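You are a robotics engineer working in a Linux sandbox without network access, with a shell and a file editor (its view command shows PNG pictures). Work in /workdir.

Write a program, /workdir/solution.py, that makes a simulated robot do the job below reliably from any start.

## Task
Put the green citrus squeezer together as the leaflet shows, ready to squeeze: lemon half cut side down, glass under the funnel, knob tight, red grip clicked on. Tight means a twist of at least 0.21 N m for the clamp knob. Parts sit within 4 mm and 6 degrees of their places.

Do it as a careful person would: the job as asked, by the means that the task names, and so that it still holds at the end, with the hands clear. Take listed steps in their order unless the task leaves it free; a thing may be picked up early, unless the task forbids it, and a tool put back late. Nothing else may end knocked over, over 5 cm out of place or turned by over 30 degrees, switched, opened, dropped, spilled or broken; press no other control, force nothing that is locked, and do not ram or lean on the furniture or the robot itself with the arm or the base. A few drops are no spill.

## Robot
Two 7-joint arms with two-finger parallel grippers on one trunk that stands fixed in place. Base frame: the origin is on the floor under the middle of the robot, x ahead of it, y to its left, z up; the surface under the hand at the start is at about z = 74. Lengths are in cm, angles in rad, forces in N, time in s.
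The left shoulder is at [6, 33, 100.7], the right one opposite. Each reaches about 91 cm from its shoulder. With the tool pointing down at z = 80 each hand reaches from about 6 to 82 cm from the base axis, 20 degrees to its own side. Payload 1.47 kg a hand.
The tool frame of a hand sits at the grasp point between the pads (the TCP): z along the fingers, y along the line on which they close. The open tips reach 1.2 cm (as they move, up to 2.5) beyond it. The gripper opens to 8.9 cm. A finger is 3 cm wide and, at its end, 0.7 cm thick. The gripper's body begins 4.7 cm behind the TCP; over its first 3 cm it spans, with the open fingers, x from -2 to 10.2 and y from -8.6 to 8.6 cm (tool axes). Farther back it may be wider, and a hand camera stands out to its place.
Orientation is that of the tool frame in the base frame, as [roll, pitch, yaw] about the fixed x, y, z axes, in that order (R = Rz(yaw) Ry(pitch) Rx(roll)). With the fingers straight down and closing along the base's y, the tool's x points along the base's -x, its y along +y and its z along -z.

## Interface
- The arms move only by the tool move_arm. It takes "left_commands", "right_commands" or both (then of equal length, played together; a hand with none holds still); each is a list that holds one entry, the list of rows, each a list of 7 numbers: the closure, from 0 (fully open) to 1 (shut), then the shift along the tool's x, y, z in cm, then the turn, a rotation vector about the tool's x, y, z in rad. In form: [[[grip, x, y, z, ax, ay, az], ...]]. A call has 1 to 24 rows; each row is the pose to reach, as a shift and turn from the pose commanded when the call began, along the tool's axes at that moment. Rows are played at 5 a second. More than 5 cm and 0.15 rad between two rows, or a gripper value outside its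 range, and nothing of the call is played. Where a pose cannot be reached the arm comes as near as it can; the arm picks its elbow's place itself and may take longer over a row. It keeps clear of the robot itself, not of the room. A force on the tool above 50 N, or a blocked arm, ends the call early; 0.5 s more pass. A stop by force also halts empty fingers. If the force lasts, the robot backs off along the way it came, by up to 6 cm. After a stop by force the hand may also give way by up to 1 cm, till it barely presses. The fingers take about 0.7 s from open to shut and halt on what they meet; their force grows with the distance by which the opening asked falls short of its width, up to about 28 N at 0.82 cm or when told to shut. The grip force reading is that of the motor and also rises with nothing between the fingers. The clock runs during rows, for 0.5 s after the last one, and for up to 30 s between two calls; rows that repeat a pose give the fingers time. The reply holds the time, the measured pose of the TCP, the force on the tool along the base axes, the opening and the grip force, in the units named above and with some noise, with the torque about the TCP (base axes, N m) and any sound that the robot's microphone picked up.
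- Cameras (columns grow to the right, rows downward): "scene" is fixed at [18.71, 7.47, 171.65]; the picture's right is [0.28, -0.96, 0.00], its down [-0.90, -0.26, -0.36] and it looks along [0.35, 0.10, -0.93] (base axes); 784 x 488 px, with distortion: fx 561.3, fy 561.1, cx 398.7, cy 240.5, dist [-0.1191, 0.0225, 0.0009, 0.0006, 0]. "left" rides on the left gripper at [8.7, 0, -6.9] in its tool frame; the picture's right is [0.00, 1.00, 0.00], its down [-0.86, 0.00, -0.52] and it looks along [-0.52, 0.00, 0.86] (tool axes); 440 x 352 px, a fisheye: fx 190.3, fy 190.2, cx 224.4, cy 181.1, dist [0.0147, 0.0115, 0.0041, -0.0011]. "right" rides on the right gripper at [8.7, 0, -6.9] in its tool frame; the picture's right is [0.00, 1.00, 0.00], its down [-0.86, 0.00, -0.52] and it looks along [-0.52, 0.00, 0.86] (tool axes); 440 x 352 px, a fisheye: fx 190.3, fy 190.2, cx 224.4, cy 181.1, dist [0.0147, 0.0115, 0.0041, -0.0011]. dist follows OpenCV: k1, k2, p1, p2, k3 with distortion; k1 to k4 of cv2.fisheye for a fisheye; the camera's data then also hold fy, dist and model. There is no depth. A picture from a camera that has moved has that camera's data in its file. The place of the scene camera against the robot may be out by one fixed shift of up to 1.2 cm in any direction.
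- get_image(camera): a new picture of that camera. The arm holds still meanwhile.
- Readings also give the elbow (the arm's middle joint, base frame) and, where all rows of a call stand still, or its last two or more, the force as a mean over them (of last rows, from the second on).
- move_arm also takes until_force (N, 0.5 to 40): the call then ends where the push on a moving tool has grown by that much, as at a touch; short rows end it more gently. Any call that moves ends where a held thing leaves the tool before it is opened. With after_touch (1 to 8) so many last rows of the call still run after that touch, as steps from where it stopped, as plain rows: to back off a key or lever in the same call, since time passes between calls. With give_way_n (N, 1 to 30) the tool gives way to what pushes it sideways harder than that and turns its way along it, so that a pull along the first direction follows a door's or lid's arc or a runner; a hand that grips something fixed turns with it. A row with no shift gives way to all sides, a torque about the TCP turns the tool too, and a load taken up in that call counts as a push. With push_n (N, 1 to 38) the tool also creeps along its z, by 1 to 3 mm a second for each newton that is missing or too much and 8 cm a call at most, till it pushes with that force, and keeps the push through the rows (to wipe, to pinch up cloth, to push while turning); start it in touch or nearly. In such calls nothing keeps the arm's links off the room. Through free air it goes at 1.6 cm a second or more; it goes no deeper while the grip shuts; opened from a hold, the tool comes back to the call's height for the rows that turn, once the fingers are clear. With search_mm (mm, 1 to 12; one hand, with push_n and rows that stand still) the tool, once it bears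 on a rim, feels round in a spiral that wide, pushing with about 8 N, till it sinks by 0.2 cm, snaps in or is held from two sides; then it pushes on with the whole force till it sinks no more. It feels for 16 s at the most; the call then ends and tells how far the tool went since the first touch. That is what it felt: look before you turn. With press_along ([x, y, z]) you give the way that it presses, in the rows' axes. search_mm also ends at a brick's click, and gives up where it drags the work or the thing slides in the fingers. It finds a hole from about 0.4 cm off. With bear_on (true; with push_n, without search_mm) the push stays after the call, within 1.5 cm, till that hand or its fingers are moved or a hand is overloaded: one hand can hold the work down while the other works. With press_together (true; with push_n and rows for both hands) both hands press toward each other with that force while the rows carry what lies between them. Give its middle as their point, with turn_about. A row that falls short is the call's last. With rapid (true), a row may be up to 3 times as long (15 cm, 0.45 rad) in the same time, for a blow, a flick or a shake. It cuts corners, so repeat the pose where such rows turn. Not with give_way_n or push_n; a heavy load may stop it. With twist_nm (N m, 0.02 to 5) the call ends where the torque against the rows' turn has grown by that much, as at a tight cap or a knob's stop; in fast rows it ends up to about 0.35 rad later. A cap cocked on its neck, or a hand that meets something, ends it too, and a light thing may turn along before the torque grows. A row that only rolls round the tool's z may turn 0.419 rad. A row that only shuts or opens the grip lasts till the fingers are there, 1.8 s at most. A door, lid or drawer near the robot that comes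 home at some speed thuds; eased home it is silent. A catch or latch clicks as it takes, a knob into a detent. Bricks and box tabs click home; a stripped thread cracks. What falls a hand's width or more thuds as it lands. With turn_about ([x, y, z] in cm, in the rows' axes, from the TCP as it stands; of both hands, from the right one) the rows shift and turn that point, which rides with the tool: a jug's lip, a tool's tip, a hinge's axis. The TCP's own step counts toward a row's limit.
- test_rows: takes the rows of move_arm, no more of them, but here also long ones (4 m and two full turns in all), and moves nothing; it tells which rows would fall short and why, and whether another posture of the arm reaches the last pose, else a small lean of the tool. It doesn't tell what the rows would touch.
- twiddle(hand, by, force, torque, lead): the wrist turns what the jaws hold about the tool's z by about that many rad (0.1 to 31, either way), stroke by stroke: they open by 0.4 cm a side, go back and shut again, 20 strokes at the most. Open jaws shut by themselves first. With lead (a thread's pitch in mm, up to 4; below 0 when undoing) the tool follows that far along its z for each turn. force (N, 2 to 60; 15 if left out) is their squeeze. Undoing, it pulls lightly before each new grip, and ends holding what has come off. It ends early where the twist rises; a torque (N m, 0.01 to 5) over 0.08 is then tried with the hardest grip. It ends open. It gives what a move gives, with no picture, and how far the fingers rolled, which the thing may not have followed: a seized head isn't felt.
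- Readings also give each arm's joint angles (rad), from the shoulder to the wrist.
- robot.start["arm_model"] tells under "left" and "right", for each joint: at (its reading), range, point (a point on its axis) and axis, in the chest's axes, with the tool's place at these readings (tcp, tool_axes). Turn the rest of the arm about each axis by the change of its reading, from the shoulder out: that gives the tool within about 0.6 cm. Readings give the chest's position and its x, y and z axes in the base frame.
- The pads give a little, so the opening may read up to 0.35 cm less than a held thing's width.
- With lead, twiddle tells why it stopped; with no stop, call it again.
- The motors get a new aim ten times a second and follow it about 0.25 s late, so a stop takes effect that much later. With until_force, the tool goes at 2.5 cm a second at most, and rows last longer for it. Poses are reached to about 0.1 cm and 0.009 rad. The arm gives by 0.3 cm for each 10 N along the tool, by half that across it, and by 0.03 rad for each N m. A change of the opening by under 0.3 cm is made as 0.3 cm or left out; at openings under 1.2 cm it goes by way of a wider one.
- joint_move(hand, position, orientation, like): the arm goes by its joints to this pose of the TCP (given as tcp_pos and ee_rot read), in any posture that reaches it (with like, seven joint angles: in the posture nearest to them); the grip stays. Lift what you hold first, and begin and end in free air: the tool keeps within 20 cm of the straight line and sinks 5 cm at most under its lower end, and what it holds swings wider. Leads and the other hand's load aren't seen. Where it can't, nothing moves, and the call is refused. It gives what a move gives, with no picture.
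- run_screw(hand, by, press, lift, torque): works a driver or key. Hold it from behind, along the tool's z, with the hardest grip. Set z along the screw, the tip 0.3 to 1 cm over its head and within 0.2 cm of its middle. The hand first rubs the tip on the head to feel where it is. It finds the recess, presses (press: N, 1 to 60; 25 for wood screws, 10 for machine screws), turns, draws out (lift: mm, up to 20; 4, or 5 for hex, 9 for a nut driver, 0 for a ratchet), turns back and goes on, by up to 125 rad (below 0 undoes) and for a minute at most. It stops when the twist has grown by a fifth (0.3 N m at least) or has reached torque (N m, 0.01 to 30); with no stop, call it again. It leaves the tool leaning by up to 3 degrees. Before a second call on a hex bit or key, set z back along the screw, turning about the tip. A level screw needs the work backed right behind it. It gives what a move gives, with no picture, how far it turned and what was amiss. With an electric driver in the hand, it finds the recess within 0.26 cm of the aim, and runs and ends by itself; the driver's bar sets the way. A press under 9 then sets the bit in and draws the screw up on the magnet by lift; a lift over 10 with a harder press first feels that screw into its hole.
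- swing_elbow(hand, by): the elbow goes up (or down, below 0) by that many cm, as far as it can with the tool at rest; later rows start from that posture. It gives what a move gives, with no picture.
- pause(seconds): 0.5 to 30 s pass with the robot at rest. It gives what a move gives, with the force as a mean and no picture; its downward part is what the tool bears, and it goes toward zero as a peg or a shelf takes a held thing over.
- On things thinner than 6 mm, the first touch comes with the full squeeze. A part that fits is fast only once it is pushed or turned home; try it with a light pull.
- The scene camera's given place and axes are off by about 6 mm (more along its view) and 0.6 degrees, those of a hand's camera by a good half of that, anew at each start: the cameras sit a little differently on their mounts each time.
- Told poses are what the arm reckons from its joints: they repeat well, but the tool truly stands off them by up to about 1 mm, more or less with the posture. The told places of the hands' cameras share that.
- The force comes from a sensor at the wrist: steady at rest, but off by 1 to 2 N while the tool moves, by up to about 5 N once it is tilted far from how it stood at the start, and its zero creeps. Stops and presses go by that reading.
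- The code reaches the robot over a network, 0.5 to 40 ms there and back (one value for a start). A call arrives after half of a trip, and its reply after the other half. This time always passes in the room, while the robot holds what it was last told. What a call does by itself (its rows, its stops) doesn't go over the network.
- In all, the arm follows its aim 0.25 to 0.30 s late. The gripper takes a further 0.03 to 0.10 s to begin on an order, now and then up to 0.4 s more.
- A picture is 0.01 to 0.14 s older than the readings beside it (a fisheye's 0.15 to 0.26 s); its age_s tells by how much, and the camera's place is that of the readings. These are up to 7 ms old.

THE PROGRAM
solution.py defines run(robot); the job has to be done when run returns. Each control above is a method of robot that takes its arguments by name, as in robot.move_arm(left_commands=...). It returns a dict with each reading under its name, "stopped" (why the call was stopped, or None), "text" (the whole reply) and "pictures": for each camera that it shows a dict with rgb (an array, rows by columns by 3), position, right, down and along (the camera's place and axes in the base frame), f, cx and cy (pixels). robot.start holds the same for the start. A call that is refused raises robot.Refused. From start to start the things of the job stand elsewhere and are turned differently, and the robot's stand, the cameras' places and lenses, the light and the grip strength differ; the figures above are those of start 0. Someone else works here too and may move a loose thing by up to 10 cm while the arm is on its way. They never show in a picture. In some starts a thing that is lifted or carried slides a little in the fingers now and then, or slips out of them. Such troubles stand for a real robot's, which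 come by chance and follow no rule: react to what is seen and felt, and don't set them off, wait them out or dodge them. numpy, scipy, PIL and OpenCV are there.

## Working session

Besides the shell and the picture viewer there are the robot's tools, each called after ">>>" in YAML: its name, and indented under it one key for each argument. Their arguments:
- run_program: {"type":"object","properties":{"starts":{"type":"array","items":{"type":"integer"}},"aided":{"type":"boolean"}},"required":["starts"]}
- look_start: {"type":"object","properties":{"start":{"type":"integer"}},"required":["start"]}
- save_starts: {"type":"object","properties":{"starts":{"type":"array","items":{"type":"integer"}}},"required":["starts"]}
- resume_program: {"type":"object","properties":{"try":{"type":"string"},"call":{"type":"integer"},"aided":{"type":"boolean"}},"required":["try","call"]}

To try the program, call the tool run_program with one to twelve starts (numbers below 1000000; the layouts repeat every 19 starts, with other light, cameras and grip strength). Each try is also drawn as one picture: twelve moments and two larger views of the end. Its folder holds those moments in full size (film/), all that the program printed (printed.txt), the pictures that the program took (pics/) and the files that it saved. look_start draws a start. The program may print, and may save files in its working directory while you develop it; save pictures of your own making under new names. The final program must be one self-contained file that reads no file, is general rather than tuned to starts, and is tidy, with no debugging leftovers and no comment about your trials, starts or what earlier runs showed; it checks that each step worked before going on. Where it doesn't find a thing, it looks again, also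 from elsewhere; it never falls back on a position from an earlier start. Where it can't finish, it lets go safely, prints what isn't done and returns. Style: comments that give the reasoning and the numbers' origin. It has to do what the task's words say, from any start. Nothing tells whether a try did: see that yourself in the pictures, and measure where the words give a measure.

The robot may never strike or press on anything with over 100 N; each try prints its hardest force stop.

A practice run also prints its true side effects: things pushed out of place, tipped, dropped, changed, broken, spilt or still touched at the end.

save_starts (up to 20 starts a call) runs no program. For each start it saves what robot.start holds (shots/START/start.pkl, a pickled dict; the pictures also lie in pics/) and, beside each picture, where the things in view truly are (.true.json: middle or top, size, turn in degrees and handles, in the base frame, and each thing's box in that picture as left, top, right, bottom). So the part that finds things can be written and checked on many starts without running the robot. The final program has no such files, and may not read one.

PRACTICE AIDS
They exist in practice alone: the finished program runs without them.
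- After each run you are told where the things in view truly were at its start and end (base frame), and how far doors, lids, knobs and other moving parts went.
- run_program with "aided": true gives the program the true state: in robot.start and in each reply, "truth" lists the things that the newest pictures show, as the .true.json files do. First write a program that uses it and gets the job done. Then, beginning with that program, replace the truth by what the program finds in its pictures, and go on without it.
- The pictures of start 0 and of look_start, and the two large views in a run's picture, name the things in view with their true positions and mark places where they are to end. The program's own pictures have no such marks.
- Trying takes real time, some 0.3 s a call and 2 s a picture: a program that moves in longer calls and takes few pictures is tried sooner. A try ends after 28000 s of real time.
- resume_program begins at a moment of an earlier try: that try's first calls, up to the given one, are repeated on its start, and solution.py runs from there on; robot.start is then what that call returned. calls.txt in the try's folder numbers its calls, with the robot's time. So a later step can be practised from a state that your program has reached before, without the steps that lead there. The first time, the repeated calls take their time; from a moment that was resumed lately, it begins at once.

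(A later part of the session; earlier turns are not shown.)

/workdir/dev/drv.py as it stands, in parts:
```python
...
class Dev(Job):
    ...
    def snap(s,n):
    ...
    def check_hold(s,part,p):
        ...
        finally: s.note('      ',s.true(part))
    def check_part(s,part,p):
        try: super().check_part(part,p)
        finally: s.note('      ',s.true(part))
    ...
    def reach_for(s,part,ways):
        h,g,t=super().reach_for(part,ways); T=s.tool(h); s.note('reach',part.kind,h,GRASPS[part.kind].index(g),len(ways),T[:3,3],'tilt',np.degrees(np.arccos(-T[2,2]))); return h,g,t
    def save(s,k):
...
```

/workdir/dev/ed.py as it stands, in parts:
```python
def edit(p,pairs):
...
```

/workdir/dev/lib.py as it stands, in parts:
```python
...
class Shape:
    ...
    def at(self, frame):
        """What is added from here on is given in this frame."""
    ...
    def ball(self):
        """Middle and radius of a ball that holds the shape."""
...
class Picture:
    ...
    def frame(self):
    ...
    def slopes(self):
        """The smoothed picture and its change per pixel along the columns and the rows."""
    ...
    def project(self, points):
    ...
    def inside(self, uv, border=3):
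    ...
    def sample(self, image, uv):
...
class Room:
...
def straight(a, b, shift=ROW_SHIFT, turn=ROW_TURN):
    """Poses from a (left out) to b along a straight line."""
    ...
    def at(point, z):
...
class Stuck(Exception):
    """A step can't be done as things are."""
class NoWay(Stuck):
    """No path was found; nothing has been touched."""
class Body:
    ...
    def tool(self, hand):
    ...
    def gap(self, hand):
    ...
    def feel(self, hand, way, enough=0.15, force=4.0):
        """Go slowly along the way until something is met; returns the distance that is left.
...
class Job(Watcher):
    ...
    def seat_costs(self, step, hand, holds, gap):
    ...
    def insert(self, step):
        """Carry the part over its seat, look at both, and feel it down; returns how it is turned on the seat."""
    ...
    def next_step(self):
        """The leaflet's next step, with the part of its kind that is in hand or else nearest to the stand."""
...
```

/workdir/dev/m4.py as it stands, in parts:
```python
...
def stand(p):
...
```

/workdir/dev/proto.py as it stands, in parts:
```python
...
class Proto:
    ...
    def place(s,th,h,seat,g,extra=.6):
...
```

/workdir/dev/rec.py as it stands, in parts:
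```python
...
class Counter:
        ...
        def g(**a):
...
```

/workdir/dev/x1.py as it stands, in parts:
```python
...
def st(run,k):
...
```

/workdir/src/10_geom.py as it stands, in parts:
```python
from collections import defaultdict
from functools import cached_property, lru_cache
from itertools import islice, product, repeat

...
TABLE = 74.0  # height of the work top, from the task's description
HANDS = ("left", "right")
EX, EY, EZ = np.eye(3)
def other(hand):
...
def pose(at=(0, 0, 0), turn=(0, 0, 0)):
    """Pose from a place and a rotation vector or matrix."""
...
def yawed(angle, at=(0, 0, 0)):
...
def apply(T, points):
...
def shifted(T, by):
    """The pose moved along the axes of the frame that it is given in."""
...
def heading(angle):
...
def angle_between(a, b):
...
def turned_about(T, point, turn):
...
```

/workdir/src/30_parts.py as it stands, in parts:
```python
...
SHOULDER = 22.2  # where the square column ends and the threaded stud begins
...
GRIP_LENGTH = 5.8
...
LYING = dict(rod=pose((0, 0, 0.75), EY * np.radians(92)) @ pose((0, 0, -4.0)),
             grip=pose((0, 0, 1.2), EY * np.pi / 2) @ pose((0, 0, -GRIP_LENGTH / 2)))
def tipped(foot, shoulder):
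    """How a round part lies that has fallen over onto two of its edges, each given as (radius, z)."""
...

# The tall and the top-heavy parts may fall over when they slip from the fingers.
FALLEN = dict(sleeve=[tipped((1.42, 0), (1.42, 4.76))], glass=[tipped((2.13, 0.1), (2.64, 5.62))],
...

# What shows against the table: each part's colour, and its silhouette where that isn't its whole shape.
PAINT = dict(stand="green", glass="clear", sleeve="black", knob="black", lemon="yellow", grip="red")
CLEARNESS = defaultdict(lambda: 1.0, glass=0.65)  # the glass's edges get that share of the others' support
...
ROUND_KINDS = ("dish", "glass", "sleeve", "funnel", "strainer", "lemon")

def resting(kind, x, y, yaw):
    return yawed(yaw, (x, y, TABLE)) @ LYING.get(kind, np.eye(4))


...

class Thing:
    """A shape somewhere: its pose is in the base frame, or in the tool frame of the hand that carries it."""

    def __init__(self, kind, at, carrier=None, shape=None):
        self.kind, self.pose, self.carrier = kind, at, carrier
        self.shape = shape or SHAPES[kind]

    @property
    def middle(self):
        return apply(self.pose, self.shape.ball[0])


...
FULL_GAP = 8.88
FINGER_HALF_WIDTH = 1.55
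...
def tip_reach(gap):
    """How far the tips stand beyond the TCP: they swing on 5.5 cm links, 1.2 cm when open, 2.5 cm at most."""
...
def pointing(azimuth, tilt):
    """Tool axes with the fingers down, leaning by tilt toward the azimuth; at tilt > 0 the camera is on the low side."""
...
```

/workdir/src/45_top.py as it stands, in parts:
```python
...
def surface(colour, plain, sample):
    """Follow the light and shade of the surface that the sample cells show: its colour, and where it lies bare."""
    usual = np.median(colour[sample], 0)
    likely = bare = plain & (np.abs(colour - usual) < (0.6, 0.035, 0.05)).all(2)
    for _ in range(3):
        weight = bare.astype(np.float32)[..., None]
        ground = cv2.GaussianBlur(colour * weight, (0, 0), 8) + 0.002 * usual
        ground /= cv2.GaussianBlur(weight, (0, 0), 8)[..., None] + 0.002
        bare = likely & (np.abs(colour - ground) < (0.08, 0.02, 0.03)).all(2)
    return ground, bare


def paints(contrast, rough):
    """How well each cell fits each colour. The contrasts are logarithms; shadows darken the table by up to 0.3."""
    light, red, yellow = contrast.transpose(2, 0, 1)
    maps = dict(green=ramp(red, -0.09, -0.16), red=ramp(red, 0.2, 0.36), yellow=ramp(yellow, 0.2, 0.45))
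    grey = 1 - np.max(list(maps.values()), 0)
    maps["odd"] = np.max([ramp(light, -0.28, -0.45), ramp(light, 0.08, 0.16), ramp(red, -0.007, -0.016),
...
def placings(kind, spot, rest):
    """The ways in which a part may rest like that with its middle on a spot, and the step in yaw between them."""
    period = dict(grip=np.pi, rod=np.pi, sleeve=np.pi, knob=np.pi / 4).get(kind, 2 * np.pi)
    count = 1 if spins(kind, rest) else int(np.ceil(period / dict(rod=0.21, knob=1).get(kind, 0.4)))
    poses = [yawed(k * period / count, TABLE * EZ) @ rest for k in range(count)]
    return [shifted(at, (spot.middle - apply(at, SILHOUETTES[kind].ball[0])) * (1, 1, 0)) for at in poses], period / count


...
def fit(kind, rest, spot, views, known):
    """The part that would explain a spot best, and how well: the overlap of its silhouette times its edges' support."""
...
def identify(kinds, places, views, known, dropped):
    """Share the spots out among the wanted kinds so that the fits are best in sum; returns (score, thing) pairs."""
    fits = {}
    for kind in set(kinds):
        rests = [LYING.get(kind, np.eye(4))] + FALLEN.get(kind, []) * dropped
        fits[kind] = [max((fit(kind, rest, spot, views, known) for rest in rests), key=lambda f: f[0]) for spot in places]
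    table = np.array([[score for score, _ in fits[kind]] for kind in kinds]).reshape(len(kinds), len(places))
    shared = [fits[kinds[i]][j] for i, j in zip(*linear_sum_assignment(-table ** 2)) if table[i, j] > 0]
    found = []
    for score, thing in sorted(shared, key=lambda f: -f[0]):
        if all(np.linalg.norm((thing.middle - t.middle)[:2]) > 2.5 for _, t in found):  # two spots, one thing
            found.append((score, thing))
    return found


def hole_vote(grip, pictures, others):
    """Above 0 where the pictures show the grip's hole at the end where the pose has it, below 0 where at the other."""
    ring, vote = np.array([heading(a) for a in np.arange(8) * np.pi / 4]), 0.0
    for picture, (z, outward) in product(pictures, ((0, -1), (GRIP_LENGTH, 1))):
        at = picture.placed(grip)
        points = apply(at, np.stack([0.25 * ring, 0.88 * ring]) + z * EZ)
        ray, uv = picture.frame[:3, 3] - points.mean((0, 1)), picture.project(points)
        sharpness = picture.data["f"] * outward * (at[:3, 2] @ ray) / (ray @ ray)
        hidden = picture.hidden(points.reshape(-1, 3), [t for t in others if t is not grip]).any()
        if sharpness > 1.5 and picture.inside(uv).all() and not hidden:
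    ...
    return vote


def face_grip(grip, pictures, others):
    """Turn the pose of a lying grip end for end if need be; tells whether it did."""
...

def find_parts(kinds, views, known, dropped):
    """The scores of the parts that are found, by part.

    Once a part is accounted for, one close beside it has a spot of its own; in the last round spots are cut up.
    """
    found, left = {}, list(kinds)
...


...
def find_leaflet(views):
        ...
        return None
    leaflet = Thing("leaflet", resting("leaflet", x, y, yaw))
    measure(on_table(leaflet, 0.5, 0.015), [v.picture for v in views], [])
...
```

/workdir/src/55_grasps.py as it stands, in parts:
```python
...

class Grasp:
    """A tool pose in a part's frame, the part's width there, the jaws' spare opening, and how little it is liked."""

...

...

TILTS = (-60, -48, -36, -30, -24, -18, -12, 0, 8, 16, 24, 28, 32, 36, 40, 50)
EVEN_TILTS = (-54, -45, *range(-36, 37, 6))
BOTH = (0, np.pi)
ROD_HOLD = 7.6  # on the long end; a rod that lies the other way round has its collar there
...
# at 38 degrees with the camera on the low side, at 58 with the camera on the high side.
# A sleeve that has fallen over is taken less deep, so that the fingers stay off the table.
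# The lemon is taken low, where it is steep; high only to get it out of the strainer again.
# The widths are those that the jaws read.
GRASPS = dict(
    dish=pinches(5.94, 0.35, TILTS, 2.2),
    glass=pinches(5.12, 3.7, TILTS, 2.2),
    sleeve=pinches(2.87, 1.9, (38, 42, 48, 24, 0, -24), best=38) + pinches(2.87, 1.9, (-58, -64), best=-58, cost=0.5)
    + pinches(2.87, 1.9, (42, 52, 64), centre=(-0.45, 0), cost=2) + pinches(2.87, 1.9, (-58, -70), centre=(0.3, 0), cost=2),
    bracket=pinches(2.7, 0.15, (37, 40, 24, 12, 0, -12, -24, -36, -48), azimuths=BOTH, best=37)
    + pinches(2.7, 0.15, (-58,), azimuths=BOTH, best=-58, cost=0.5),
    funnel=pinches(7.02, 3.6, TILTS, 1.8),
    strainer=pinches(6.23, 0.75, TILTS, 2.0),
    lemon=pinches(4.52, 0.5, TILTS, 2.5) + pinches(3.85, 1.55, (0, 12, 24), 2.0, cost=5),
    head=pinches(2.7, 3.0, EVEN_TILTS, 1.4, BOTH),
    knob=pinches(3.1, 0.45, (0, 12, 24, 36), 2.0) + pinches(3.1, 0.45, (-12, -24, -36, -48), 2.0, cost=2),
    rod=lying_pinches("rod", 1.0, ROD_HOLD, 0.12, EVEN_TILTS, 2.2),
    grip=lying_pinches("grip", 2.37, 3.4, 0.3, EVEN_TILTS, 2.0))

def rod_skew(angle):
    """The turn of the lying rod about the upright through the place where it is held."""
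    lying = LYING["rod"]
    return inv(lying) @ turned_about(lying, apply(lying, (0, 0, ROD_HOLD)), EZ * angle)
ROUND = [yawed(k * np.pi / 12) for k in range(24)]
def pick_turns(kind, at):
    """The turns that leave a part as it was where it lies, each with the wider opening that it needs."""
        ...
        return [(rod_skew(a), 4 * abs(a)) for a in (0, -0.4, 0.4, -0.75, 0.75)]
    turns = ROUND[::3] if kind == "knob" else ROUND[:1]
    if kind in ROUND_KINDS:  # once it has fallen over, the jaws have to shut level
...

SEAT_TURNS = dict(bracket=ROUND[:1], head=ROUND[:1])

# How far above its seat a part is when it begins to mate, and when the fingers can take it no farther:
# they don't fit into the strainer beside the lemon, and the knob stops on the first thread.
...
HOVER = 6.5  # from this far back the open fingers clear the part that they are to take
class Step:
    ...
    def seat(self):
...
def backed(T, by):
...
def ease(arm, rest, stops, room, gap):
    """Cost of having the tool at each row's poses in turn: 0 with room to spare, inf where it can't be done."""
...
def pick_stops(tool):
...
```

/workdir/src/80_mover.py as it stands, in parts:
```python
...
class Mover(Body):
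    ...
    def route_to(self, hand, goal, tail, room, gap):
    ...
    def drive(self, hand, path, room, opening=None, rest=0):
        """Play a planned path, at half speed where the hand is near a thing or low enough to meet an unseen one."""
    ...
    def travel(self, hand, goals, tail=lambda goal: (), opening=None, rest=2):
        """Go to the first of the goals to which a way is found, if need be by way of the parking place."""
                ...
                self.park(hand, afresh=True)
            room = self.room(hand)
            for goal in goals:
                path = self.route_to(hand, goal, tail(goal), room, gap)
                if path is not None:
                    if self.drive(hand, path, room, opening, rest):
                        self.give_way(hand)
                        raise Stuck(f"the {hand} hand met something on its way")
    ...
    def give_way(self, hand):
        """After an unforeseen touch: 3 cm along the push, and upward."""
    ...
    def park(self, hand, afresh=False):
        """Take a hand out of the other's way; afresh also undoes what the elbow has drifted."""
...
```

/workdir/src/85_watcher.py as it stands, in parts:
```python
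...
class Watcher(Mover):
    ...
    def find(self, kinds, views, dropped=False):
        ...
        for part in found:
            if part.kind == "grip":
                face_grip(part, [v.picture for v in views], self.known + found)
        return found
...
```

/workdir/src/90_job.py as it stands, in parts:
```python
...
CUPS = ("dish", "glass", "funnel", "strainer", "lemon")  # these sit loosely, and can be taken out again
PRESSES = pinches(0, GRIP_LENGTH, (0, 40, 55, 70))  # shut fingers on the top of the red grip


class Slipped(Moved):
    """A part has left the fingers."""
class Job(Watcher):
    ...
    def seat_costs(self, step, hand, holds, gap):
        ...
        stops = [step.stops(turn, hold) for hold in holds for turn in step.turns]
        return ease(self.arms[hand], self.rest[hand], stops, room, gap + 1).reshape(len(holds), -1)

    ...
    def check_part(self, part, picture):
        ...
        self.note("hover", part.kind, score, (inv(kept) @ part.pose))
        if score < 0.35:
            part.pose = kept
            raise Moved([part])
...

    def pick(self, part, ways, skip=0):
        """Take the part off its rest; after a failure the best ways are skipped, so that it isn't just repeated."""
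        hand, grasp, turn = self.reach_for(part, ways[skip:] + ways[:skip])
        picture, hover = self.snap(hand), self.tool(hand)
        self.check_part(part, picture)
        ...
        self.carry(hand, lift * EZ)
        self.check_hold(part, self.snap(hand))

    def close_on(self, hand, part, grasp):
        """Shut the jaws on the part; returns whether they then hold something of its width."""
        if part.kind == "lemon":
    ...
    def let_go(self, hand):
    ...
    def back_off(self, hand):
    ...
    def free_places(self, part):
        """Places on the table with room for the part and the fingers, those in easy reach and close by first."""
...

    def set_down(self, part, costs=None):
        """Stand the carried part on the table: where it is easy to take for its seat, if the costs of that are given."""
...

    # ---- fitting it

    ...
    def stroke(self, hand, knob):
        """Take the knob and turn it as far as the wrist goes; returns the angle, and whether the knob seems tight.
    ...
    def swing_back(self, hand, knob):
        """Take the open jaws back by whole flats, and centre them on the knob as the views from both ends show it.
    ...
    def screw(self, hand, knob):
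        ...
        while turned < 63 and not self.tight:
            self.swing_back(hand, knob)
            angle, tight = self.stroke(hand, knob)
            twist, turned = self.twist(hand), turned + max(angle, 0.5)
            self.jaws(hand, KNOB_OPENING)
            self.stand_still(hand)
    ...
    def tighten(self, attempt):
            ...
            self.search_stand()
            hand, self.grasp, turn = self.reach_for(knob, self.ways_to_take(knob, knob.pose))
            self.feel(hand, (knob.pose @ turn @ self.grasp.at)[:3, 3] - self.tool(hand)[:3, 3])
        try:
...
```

View /workdir/v/q.png

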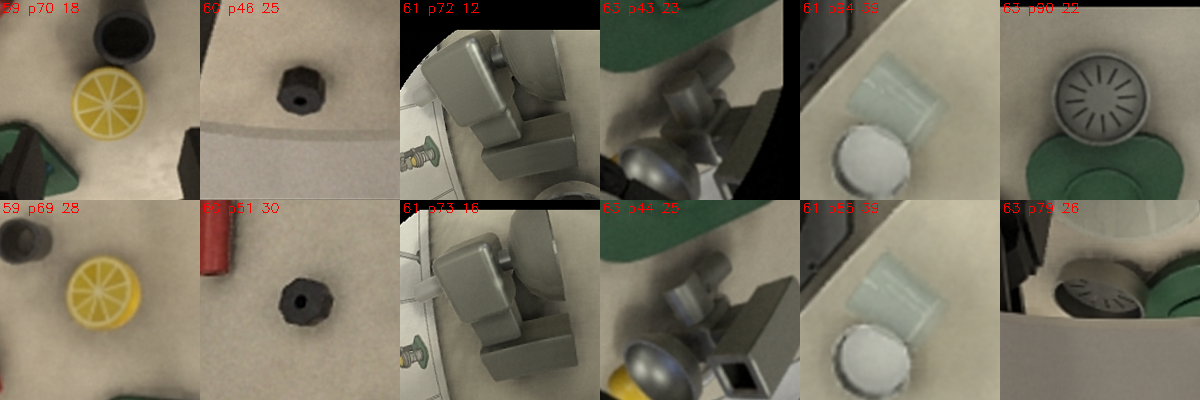

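```bash
cd /workdir && export OMP_NUM_THREADS=1 OPENBLAS_NUM_THREADS=1; cat dev/x1.py | head -12; cat > /tmp/t.py <<'EOF'
import sys; sys.path.insert(0,'/workdir/dev')
from x1 import *
for run in ['033_start58','033_start59','028_start48','028_start49','028_start52','028_start53','028_start55']:
    j=st(run,9); step=j.next_step(); G=GRASPS['knob']
    print(run,j.stand.pose[:2,3].round(),'wall',round(j.wall))
    for h in HANDS:
        c=j.seat_costs(step,h,[g.at for g in G],G[0].width)
        print('  ',h,np.isfinite(c).sum(1),c.min(1).round(1), ''.join('#' if np.isfinite(x) else '.' for x in c[0]),''.join('#' if np.isfinite(x) else '.' for x in c[1]))
EOF
python3 /tmp/t.py 2>&1 | tail -24
```

```text
from drv import *
def st(run,k):
    j=pickle.load(open(f'/workdir/runs/{run}/state_{k}.pkl','rb'))
    for t in j.things: t.shape=t.shape or SHAPES[t.kind]
    return j
if __name__=='__main__':
  b,P=pics('024_start0')
  last=None
  for n,p in P.items():
    t=[t['centre'] for t in p.truth if 'stand' in t['name']]
    if t and t[0]!=last: print(n,p.tag,p.call,p.read['clock'],t,p.tools[p.camera.name][:3,3]); last=t[0]
  j=st('024_start0',0); step=j.step(*STEPS[0]); print(j.seatable(step))
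033_start58 [63.  4.] wall 103
   left [23 14 13 13 14 13 13 12] [0.2 0.1 0.1 0.1 0.1 0.1 0.1 0.1] ##########.############# ....##############......
   right [ 0  9 10 10 10 11 11 11] [inf 0.1 0.1 0.1 0.1 0.1 0.1 0.1] ........................ ..........#####.####....
033_start59 [47. 11.] wall 92
   left [23 23 23 23 22 23 23 20] [0.  0.  0.  0.  0.  0.  0.  0.1] #################.###### #################.######
   right [23 19 14 14 20 15 14 14] [0.1 0.1 0.1 0.1 0.1 0.1 0.1 0.1] ######################.# ########....##########.#
028_start48 [62. -0.] wall 93
   left [23 12 12 11 13 13 12 12] [0.8 0.1 0.1 0.1 0.1 0.1 0.1 0.1] ##########.############# ....######.######.......
   right [23 12 12 12 13 13 13 13] [0.5 0.1 0.1 0.1 0.1 0.1 0.1 0.1] ##############.######### ........######.######...
028_start49 [55.  8.] wall 92
   left [23 23 19 16 22 20 17 16] [0.1 0.  0.  0.1 0.  0.  0.1 0.1] ##########.############# ##########.#############
   right [23 14 13 13 15 13 13 12] [0.2 0.1 0.1 0.1 0.1 0.1 0.1 0.1] ###############.######## .......########.######..
028_start52 [71.  4.] wall 94
   left [ 0  4  8  9  5  9  9 10] [inf 1.  0.1 0.1 0.6 0.1 0.1 0.1] ........................ .........##.##..........
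   right [0 0 5 8 0 6 8 9] [inf inf 0.3 0.1 inf 0.1 0.1 0.1] ........................ ........................
028_start53 [67. -9.] wall 98
   left [0 0 6 7 0 7 8 9] [inf inf 0.2 0.1 inf 0.1 0.1 0.1] ........................ ........................
   right [23 12 12 12 13 13 13 12] [0.7 0.1 0.1 0.1 0.1 0.1 0.1 0.1] ##################.##### #...........######.#####
028_start55 [60.  0.] wall 94
   left [23 16 13 12 17 14 13 13] [0.1 0.1 0.1 0.1 0.1 0.1 0.1 0.1] ##########.############# ..########.########.....
   right [23 16 14 13 16 14 13 13] [0.1 0.1 0.1 0.1 0.1 0.1 0.1 0.1] ###############.######## .......################.
```

```bash
cd /workdir && export OMP_NUM_THREADS=1 OPENBLAS_NUM_THREADS=1; python3 - <<'EOF'
import glob,collections
d=collections.defaultdict(list)
for f in glob.glob('/workdir/runs/02[78]*/notes.txt')+glob.glob('/workdir/runs/03[1-3]*/notes.txt'):
    kind=None
    for l in open(f):
        w=l.split()
        if len(w)>5 and w[3]=='closed': kind=w[4]
        if len(w)>5 and w[3]=='seated': d[(kind,w[4]!='1')].append(float(w[5]))
for k,v in sorted(d.items()): print(k,len(v),sorted(v)[:5])
EOF
python3 - <<'EOF'
import sys; sys.path.insert(0,'dev')
from ed import edit
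edit('src/30_parts.py',[
(('# The tall and the top-heavy parts','\n# What shows'),'''# How parts come to lie that fall over when they slip from the fingers; the lemon rolls on its dome to 149 degrees.
FALLEN = dict(sleeve=[tipped((1.42, 0), (1.42, 4.76))], glass=[tipped((2.13, 0.1), (2.64, 5.62))],
              funnel=[tipped((1.27, 0), (3.0, 2.28)), tipped((3.02, 2.2), (3.5, 4.38))],
              lemon=[tipped((1.4, 2.64), (0.54, 3.15)), tipped((0.1, 2.98), (0, 2.98))],
              knob=[tipped((1.48, 0), (1.48, 1.9)), tipped((1.48, 1.9), (0, 1.9))])
LENGTHS = dict(grip=GRIP_LENGTH, knob=1.96, sleeve=4.76)  # of the parts whose outline is the same end for end


def end_for_end(kind):
    return pose((0, 0, LENGTHS[kind]), np.pi * EX)


def rests(kind):
    """The ways in which a part may lie, the usual one first."""
    return [LYING.get(kind, np.eye(4))] + FALLEN.get(kind, [])

'''),
(('def resting(kind','\n\nclass Thing'),'''def on_end(at):
    return abs(at[2, 2]) > 0.9


def spins(kind, at):
    """Whether a turn about the upright leaves the part as it is."""
    return kind in ROUND_KINDS and on_end(at)
'''),
])
edit('src/45_top.py',[
(('    period = dict(grip=np.pi','    poses = [yawed(k * period'),'''    period = np.pi / 4 if kind == "knob" and on_end(rest) else np.pi if kind in (*LENGTHS, "rod") else 2 * np.pi
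    count = 1 if spins(kind, rest) else int(np.ceil(period / (0.21 if kind == "rod" else 0.4)))
'''),
('''        rests = [LYING.get(kind, np.eye(4))] + FALLEN.get(kind, []) * dropped
        fits[kind] = [max((fit(kind, rest, spot, views, known) for rest in rests), key''','''        ways = rests(kind)[:None if dropped else 1]
        fits[kind] = [max((fit(kind, rest, spot, views, known) for rest in ways), key'''),
(('def hole_vote(','\n\ndef find_parts'),'''def hole_vote(part, pictures, others):
    """Above 0 where the pictures show the part's hole at the end where its pose has it, below 0 where at the other."""
    ring, vote = np.array([heading(a) for a in np.arange(8) * np.pi / 4]), 0.0
    for picture, (z, outward) in product(pictures, ((0, -1), (LENGTHS[part.kind], 1))):
        points = apply(part.pose, np.stack([0.25 * ring, 0.88 * ring]) + z * EZ)
        ray, uv = picture.frame[:3, 3] - points.mean((0, 1)), picture.project(points)
        sharpness = picture.data["f"] * outward * (part.pose[:3, 2] @ ray) / (ray @ ray)
        hidden = picture.hidden(points.reshape(-1, 3), [t for t in others if t is not part]).any()
        if sharpness > 1.5 and picture.inside(uv).all() and not hidden:
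            middle, wall = np.median(picture.sample(picture.slopes[0], uv)[..., 0], 1)
            vote += outward * sharpness ** 2 * (middle / (wall + 1) - 0.77)  # a hole has 0.3 to 0.7 of the wall's light
    return vote


def face(part, pictures, others):
    """Turn the pose of grip or knob end for end if its hole says so; tells whether it did."""
    wrong = hole_vote(part, pictures, others) < 0
    if wrong:
        part.pose = part.pose @ end_for_end(part.kind)
    return wrong
'''),
('resting("leaflet", x, y, yaw)','yawed(yaw, (x, y, TABLE))'),
])
edit('src/85_watcher.py',[('''            if part.kind == "grip":
                face_grip(''','''            if part.kind == "grip" or (part.kind == "knob" and dropped):
                face(''')])
edit('src/80_mover.py',[('''            room = self.room(hand)
            paths = (self.route_to(hand, goal, (), room, self.gap(hand)) for goal in self.parks[hand])
            path = next((p for p in paths if p is not None), None)
            if path is None or self.drive(hand, path, room):
                raise Stuck(f"the {hand} hand can't leave the table")
''','''            for _ in range(3):
                room = self.room(hand)
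                paths = (self.route_to(hand, goal, (), room, self.gap(hand)) for goal in self.parks[hand])
                path = next((p for p in paths if p is not None), None)
                if path is None:
                    self.feel(hand, 3 * EZ - 3 * self.tool(hand)[:3, 2])  # out of the corner that it is in
                elif self.drive(hand, path, room):
                    self.give_way(hand)
                else:
                    break
            else:
                raise Stuck(f"the {hand} hand can't leave the table")
''')])
edit('src/55_grasps.py',[
(('class Grasp:','TILTS = (-60'),'''DETOUR = 50  # what it costs to put a part down and take it anew: more than any way without that


class Grasp:
    """A tool pose in the frame of a part that rests so, its width there, the spare opening, and the grasp's cost."""

    def __init__(self, rest, at, width, spare, cost):
        self.up, self.at, self.width, self.cost = rest[2, :3], inv(rest) @ at, width, cost
        self.opening = min(FULL_GAP, width + spare)


def pinches(width, low, tilts, spare=1.8, azimuths=(0,), cost=0.0, best=0, rest=np.eye(4), along=0.0):
    """Grasps across a part's axis, leaning by each of tilts (degrees), with the lowest finger corner at height low."""
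    found = []
    for azimuth, degrees in product(azimuths, tilts):
        tilt = np.radians(degrees)
        R = pointing(azimuth, tilt)
        # A leaning finger is set forward, so that its low corner comes near the part's axis.
        tip = np.r_[apply(rest, along * EZ)[:2], low + FINGER_HALF_WIDTH * abs(np.sin(tilt))]
        tcp = tip + heading(azimuth) * 0.8 * np.sin(tilt) - R[:, 2] * tip_reach(width)
        found.append(Grasp(rest, pose(tcp, R), width, spare, cost + abs(degrees - best) / 30))
    return found


def rescues(kind, width, along):
    """Grasps that stand a fallen part up again: the nearer they come from its top, the more they can turn it."""
    found = []
    for rest in FALLEN[kind]:
        low = max(0.3, apply(rest, along * EZ)[2] - 1.3)
        found += pinches(width, low, (-60, -50, -36, 0, 26, 38), 1.8, BOTH, rest=rest, along=along)
    for grasp in found:
        grasp.cost = DETOUR + 10 * angle_between(grasp.at[:3, 2], -EZ)
    return found


'''),
('''# A sleeve that has fallen over is taken less deep, so that the fingers stay off the table.
''',''),
(('    glass=pinches(5.12','    bracket=pinches'),'''    glass=pinches(5.12, 3.7, TILTS, 2.2) + rescues("glass", 5.15, 3.7),
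    sleeve=pinches(2.87, 1.9, (38, 42, 48, 24, 0, -24), best=38) + pinches(2.87, 1.9, (-58, -64), best=-58, cost=0.5)
    + rescues("sleeve", 2.87, 2.6),
'''),
('funnel=pinches(7.02, 3.6, TILTS, 1.8),','funnel=pinches(7.02, 3.6, TILTS, 1.8) + rescues("funnel", 7.02, 4.1),'),
('2.0, cost=5),','2.0, cost=5) + rescues("lemon", 4.8, 0.2),'),
('(-12, -24, -36, -48), 2.0, cost=2),','(-12, -24, -36, -48), 2.0, cost=2)\n    + rescues("knob", 3.1, 1.0),'),
(('    rod=lying_pinches','\n\ndef rod_skew'),'''    rod=pinches(1.0, 0.12, EVEN_TILTS, 2.2, BOTH, rest=LYING["rod"], along=ROD_HOLD),
    grip=pinches(2.37, 0.3, EVEN_TILTS, 2.0, BOTH, rest=LYING["grip"], along=3.4))
'''),
(('    turns = ROUND[::3] if kind','\n\nSEAT_TURNS'),'''    if on_end(at):
        turns = ROUND if kind in ROUND_KINDS else ROUND[::3] if kind == "knob" else ROUND[:1]
    else:
        turns = ROUND[:1] + [end_for_end("sleeve")] * (kind == "sleeve")
    return [(turn, 0) for turn in turns]


def puttings(kind):
    """How a part can be put down, the best way first: its pose as it is let go of, and as it then lies.

    Where the fingers stand out beyond the part, it falls the last cm. The lemon falls flat from up to 66 degrees.
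    """
    usual, *fallen = rests(kind)
    leaning = [turned_about(usual, 2.44 * EX, np.radians(52) * EY)] * (kind == "lemon")
    ways = [(at, usual) for at in [usual] + leaning] + [(at, at) for at in fallen]
    return [(shifted(put, height * EZ), lies) for put, lies in ways for height in (0.3, 1.2)]


def run_lengths(cycle):
    """For each entry of a closed ring of flags, how many like it stand in an unbroken row with it."""
    labels = ndimage.label(np.tile(cycle, 3))[0]
    return np.bincount(labels)[labels][len(cycle):-len(cycle)]
'''),
])
edit('src/90_job.py',[
(('        return ease(self.arms[hand], self.rest[hand], stops, room, gap + 1)','    def check_part'),'''        costs = ease(self.arms[hand], self.rest[hand], stops, room, gap + 1).reshape(len(holds), -1)
        if step.part.kind == "knob":  # the hand should be free to go 240 degrees round it
            costs += [0.5 * np.maximum(16 - run_lengths(np.isfinite(row)), 0) for row in costs]
        return costs

    def seatable(self, step):
        """For each hand and grasp, the cost of getting the part from there onto its seat."""
        grasps = GRASPS[step.part.kind]
        return {hand: self.seat_costs(step, hand, [g.at for g in grasps], grasps[0].width).min(1).clip(max=DETOUR)
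                for hand in HANDS}

    def ways_to_take(self, part, at, costs):
        """The ways to take the part at this pose, the easiest first; costs are those of going on to its seat."""
        ways, turns = [], pick_turns(part.kind, at)
        for hand in HANDS:
            room = self.room(hand, part, parked=True)
            for grasp, cost in zip(GRASPS[part.kind], costs[hand]):
                if grasp.up @ at[2, :3] > 0.9:
                    stops = [pick_stops(at @ turn @ grasp.at) for turn, _ in turns]
                    total = ease(self.arms[hand], self.rest[hand], stops, room, grasp.opening)
                    total += cost + grasp.cost + np.array([wider for _, wider in turns])
                    ways += [Way(total[i], hand, grasp, *turns[i]) for i in np.argsort(total)[:2] if np.isfinite(total[i])]
        return sorted(ways, key=lambda way: way.cost)

    def fetch(self, step, skip):
        """Take the part so that it can go onto its seat; where no grasp does for both, put it down better first.

        After a failure the best ways are skipped, so that it isn't just repeated.
        """
        part, costs = step.part, self.seatable(step)
        for _ in range(4):
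            ways = self.ways_to_take(part, part.pose, costs)
            direct = [way for way in ways if way.cost < DETOUR]
            if self.pick(part, (direct[skip:] + direct[:skip])[:8] + ways[len(direct):][:8]).cost < DETOUR:
                return
            self.set_down(part, costs)
        raise NoWay(f"the {part.kind} can't be taken so that it goes onto its seat")

    def reach_for(self, part, ways):
        """Bring a hand over the part by the first of the ways that has a path; returns that way."""
        for way in ways:
            goal = part.pose @ way.turn @ way.grasp.at
            self.park(other(way.hand))
            try:
                self.travel(way.hand, [backed(goal, HOVER)], lambda hover: straight(hover, goal), way.grasp.opening + way.wider)
                return way
            except NoWay:
                continue
        raise NoWay(f"no hand gets at the {part.kind}")

'''),
('        if score < 0.35:\n            part.pose = kept','        if score < 0.4 * CLEARNESS[part.kind]:\n            part.pose = kept'),
('face_grip(part','face(part'),
(('    def pick(self, part, ways, skip=0):','        picture, hover'),'''    def pick(self, part, ways):
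        """Take the part off its rest; returns the way that was used."""
        way = _, hand, grasp, turn, _ = self.reach_for(part, ways)
'''),
('''        self.check_hold(part, self.snap(hand))

    def close_on''','''        self.check_hold(part, self.snap(hand))
        return way

    def close_on'''),
(('    def set_down(self','    # ---- fitting it'),'''    def places_to_put(self, part, costs):
        """Costs, tool poses and the part's poses afterwards; the costs include taking it again, if those are given."""
        hand, places, found = part.carrier, self.free_places(part), []
        room = self.room(hand, parked=True)
        for put, lies in puttings(part.kind):
            centred = pose(-apply(lies, part.shape.ball[0]) * (1, 1, 0))
            frames = [yawed(k * np.pi / 6, place) @ centred for place in places for k in range(12)]
            tools = [frame @ put @ inv(part.pose) for frame in frames]
            cost = ease(self.arms[hand], self.rest[hand], [pick_stops(tool) for tool in tools], room, self.grasp.opening)
            cost += 0.02 * np.arange(len(frames)) + 3 * put[2, 3]
            for i in np.argsort(cost)[:min(30, np.isfinite(cost).sum())]:
                ways = self.ways_to_take(part, frames[i] @ lies, costs) if costs else []
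                again = ways[0].cost if ways else 3 * DETOUR * bool(costs)
                found.append((cost[i] + again, tools[i], frames[i] @ lies))
                if sum(total < DETOUR for total, _, _ in found) > 2:
                    return found
        return found

    def set_down(self, part, costs=None):
        """Put the carried part on the table: where it is easiest to take for its seat, if the costs of that are given."""
        hand, places = part.carrier, sorted(self.places_to_put(part, costs), key=lambda place: place[0])[:4]
        goals = [shifted(tool, 2.5 * EZ) for _, tool, _ in places]
        goal = self.travel(hand, goals)
        self.feel(hand, -4.5 * EZ, 1.7)
        self.let_go(hand)
        self.back_off(hand)
        part.pose = next(lies for over, (_, _, lies) in zip(goals, places) if over is goal)

'''),
('''            self.swing_back(hand, knob)
            angle, tight = self.stroke(hand, knob)
            twist, turned = self.twist(hand), turned + max(angle, 0.5)
''','''            self.swing_back(hand, knob)
            angle, tight = self.stroke(hand, knob)
            twist, turned = self.twist(hand), turned + (angle if angle > 0.3 else 10)  # it mustn't go on for ever
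'''),
('''            hand, self.grasp, turn = self.reach_for(knob, self.ways_to_take(knob, knob.pose))
''','''            costs = self.seatable(Step(knob, self.stand, pose(SHOULDER * EZ)))
            _, hand, self.grasp, turn, _ = self.reach_for(knob, self.ways_to_take(knob, knob.pose, costs)[:8])
'''),
('class Slipped(Moved):','''Way = namedtuple("Way", "cost hand grasp turn wider")  # turn leaves the part as it is; wider adds to the opening


class Slipped(Moved):'''),
('(0, 40, 55, 70))  # shut fingers on the top of the red grip\n\n\n','(0, 40, 55, 70))  # shut fingers on the top of the red grip\n'),
])
edit('src/10_geom.py',[('import defaultdict','import defaultdict, namedtuple'),('from itertools import islice, product, repeat','from itertools import product')])
edit('dev/drv.py',[("h,g,t=super().reach_for(part,ways); T=s.tool(h);","w=super().reach_for(part,ways); h,g=w.hand,w.grasp; T=s.tool(h);"),("np.degrees(np.arccos(-T[2,2]))); return h,g,t","np.degrees(np.arccos(-T[2,2])),'cost',w.cost); return w")])
EOF
dev/mk.sh; grep -n 'resting(\|islice\|repeat(\|face_grip\|lying_pinches\|centre=' src/*.py dev/aid.py dev/vt.py dev/y4.py | cut -c1-140; python3 -c "
import sys; sys.path.insert(0,'dev')
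from drv import *
print({k:len(v) for k,v in GRASPS.items()})"
```

```text
('bracket', False) 12 [0.6, 0.61, 0.61, 0.61, 0.62]
('dish', False) 12 [0.67, 0.69, 0.7, 0.7, 0.71]
('dish', True) 3 [0.65, 0.66, 0.68]
('funnel', False) 12 [0.62, 0.65, 0.67, 0.67, 0.68]
('funnel', True) 2 [0.61, 0.65]
('glass', False) 12 [0.4, 0.44, 0.5, 0.54, 0.57]
('glass', True) 1 [0.37]
('grip', False) 8 [0.73, 0.74, 0.75, 0.75, 0.76]
('grip', True) 2 [0.69, 0.75]
('head', False) 9 [0.5, 0.52, 0.56, 0.57, 0.57]
('head', True) 1 [0.52]
('knob', False) 7 [0.21, 0.26, 0.42, 0.44, 0.46]
('knob', True) 2 [0.14, 0.22]
('lemon', False) 11 [0.43, 0.67, 0.67, 0.69, 0.71]
('lemon', True) 11 [0.28, 0.63, 0.67, 0.69, 0.71]
('rod', False) 8 [0.53, 0.56, 0.57, 0.59, 0.6]
('rod', True) 4 [0.57, 0.57, 0.61, 0.62]
('sleeve', False) 22 [0.65, 0.69, 0.7, 0.71, 0.71]
('sleeve', True) 1 [0.7]
('strainer', False) 12 [0.54, 0.68, 0.69, 0.7, 0.7]
('strainer', True) 12 [0.67, 0.67, 0.68, 0.68, 0.7]
src/45_top.py:70:        self.seen = picture.inside(uv, 6) & (self.sharpness > 2.2) & ~grown(covered.repeat(4, 0).repeat(4, 1), 1)
dev/aid.py:9:        return Thing(k,resting(k,o[0],o[1],a))
dev/aid.py:12:        return Thing(k,resting(k,o[0],o[1],a))
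dev/aid.py:13:    return Thing(k,resting(k,x,y,a))
dev/y4.py:17:        if not any(t.kind==STEPS[k][0] for t in j.loose): out.append(f'{STEPS[k][0]}:hidden'); th=Thing(STEPS[k][0],resting(STE
{'dish': 16, 'glass': 28, 'sleeve': 20, 'bracket': 20, 'funnel': 40, 'strainer': 16, 'lemon': 43, 'head': 30, 'knob': 32, 'rod': 30, 'grip': 30}
```

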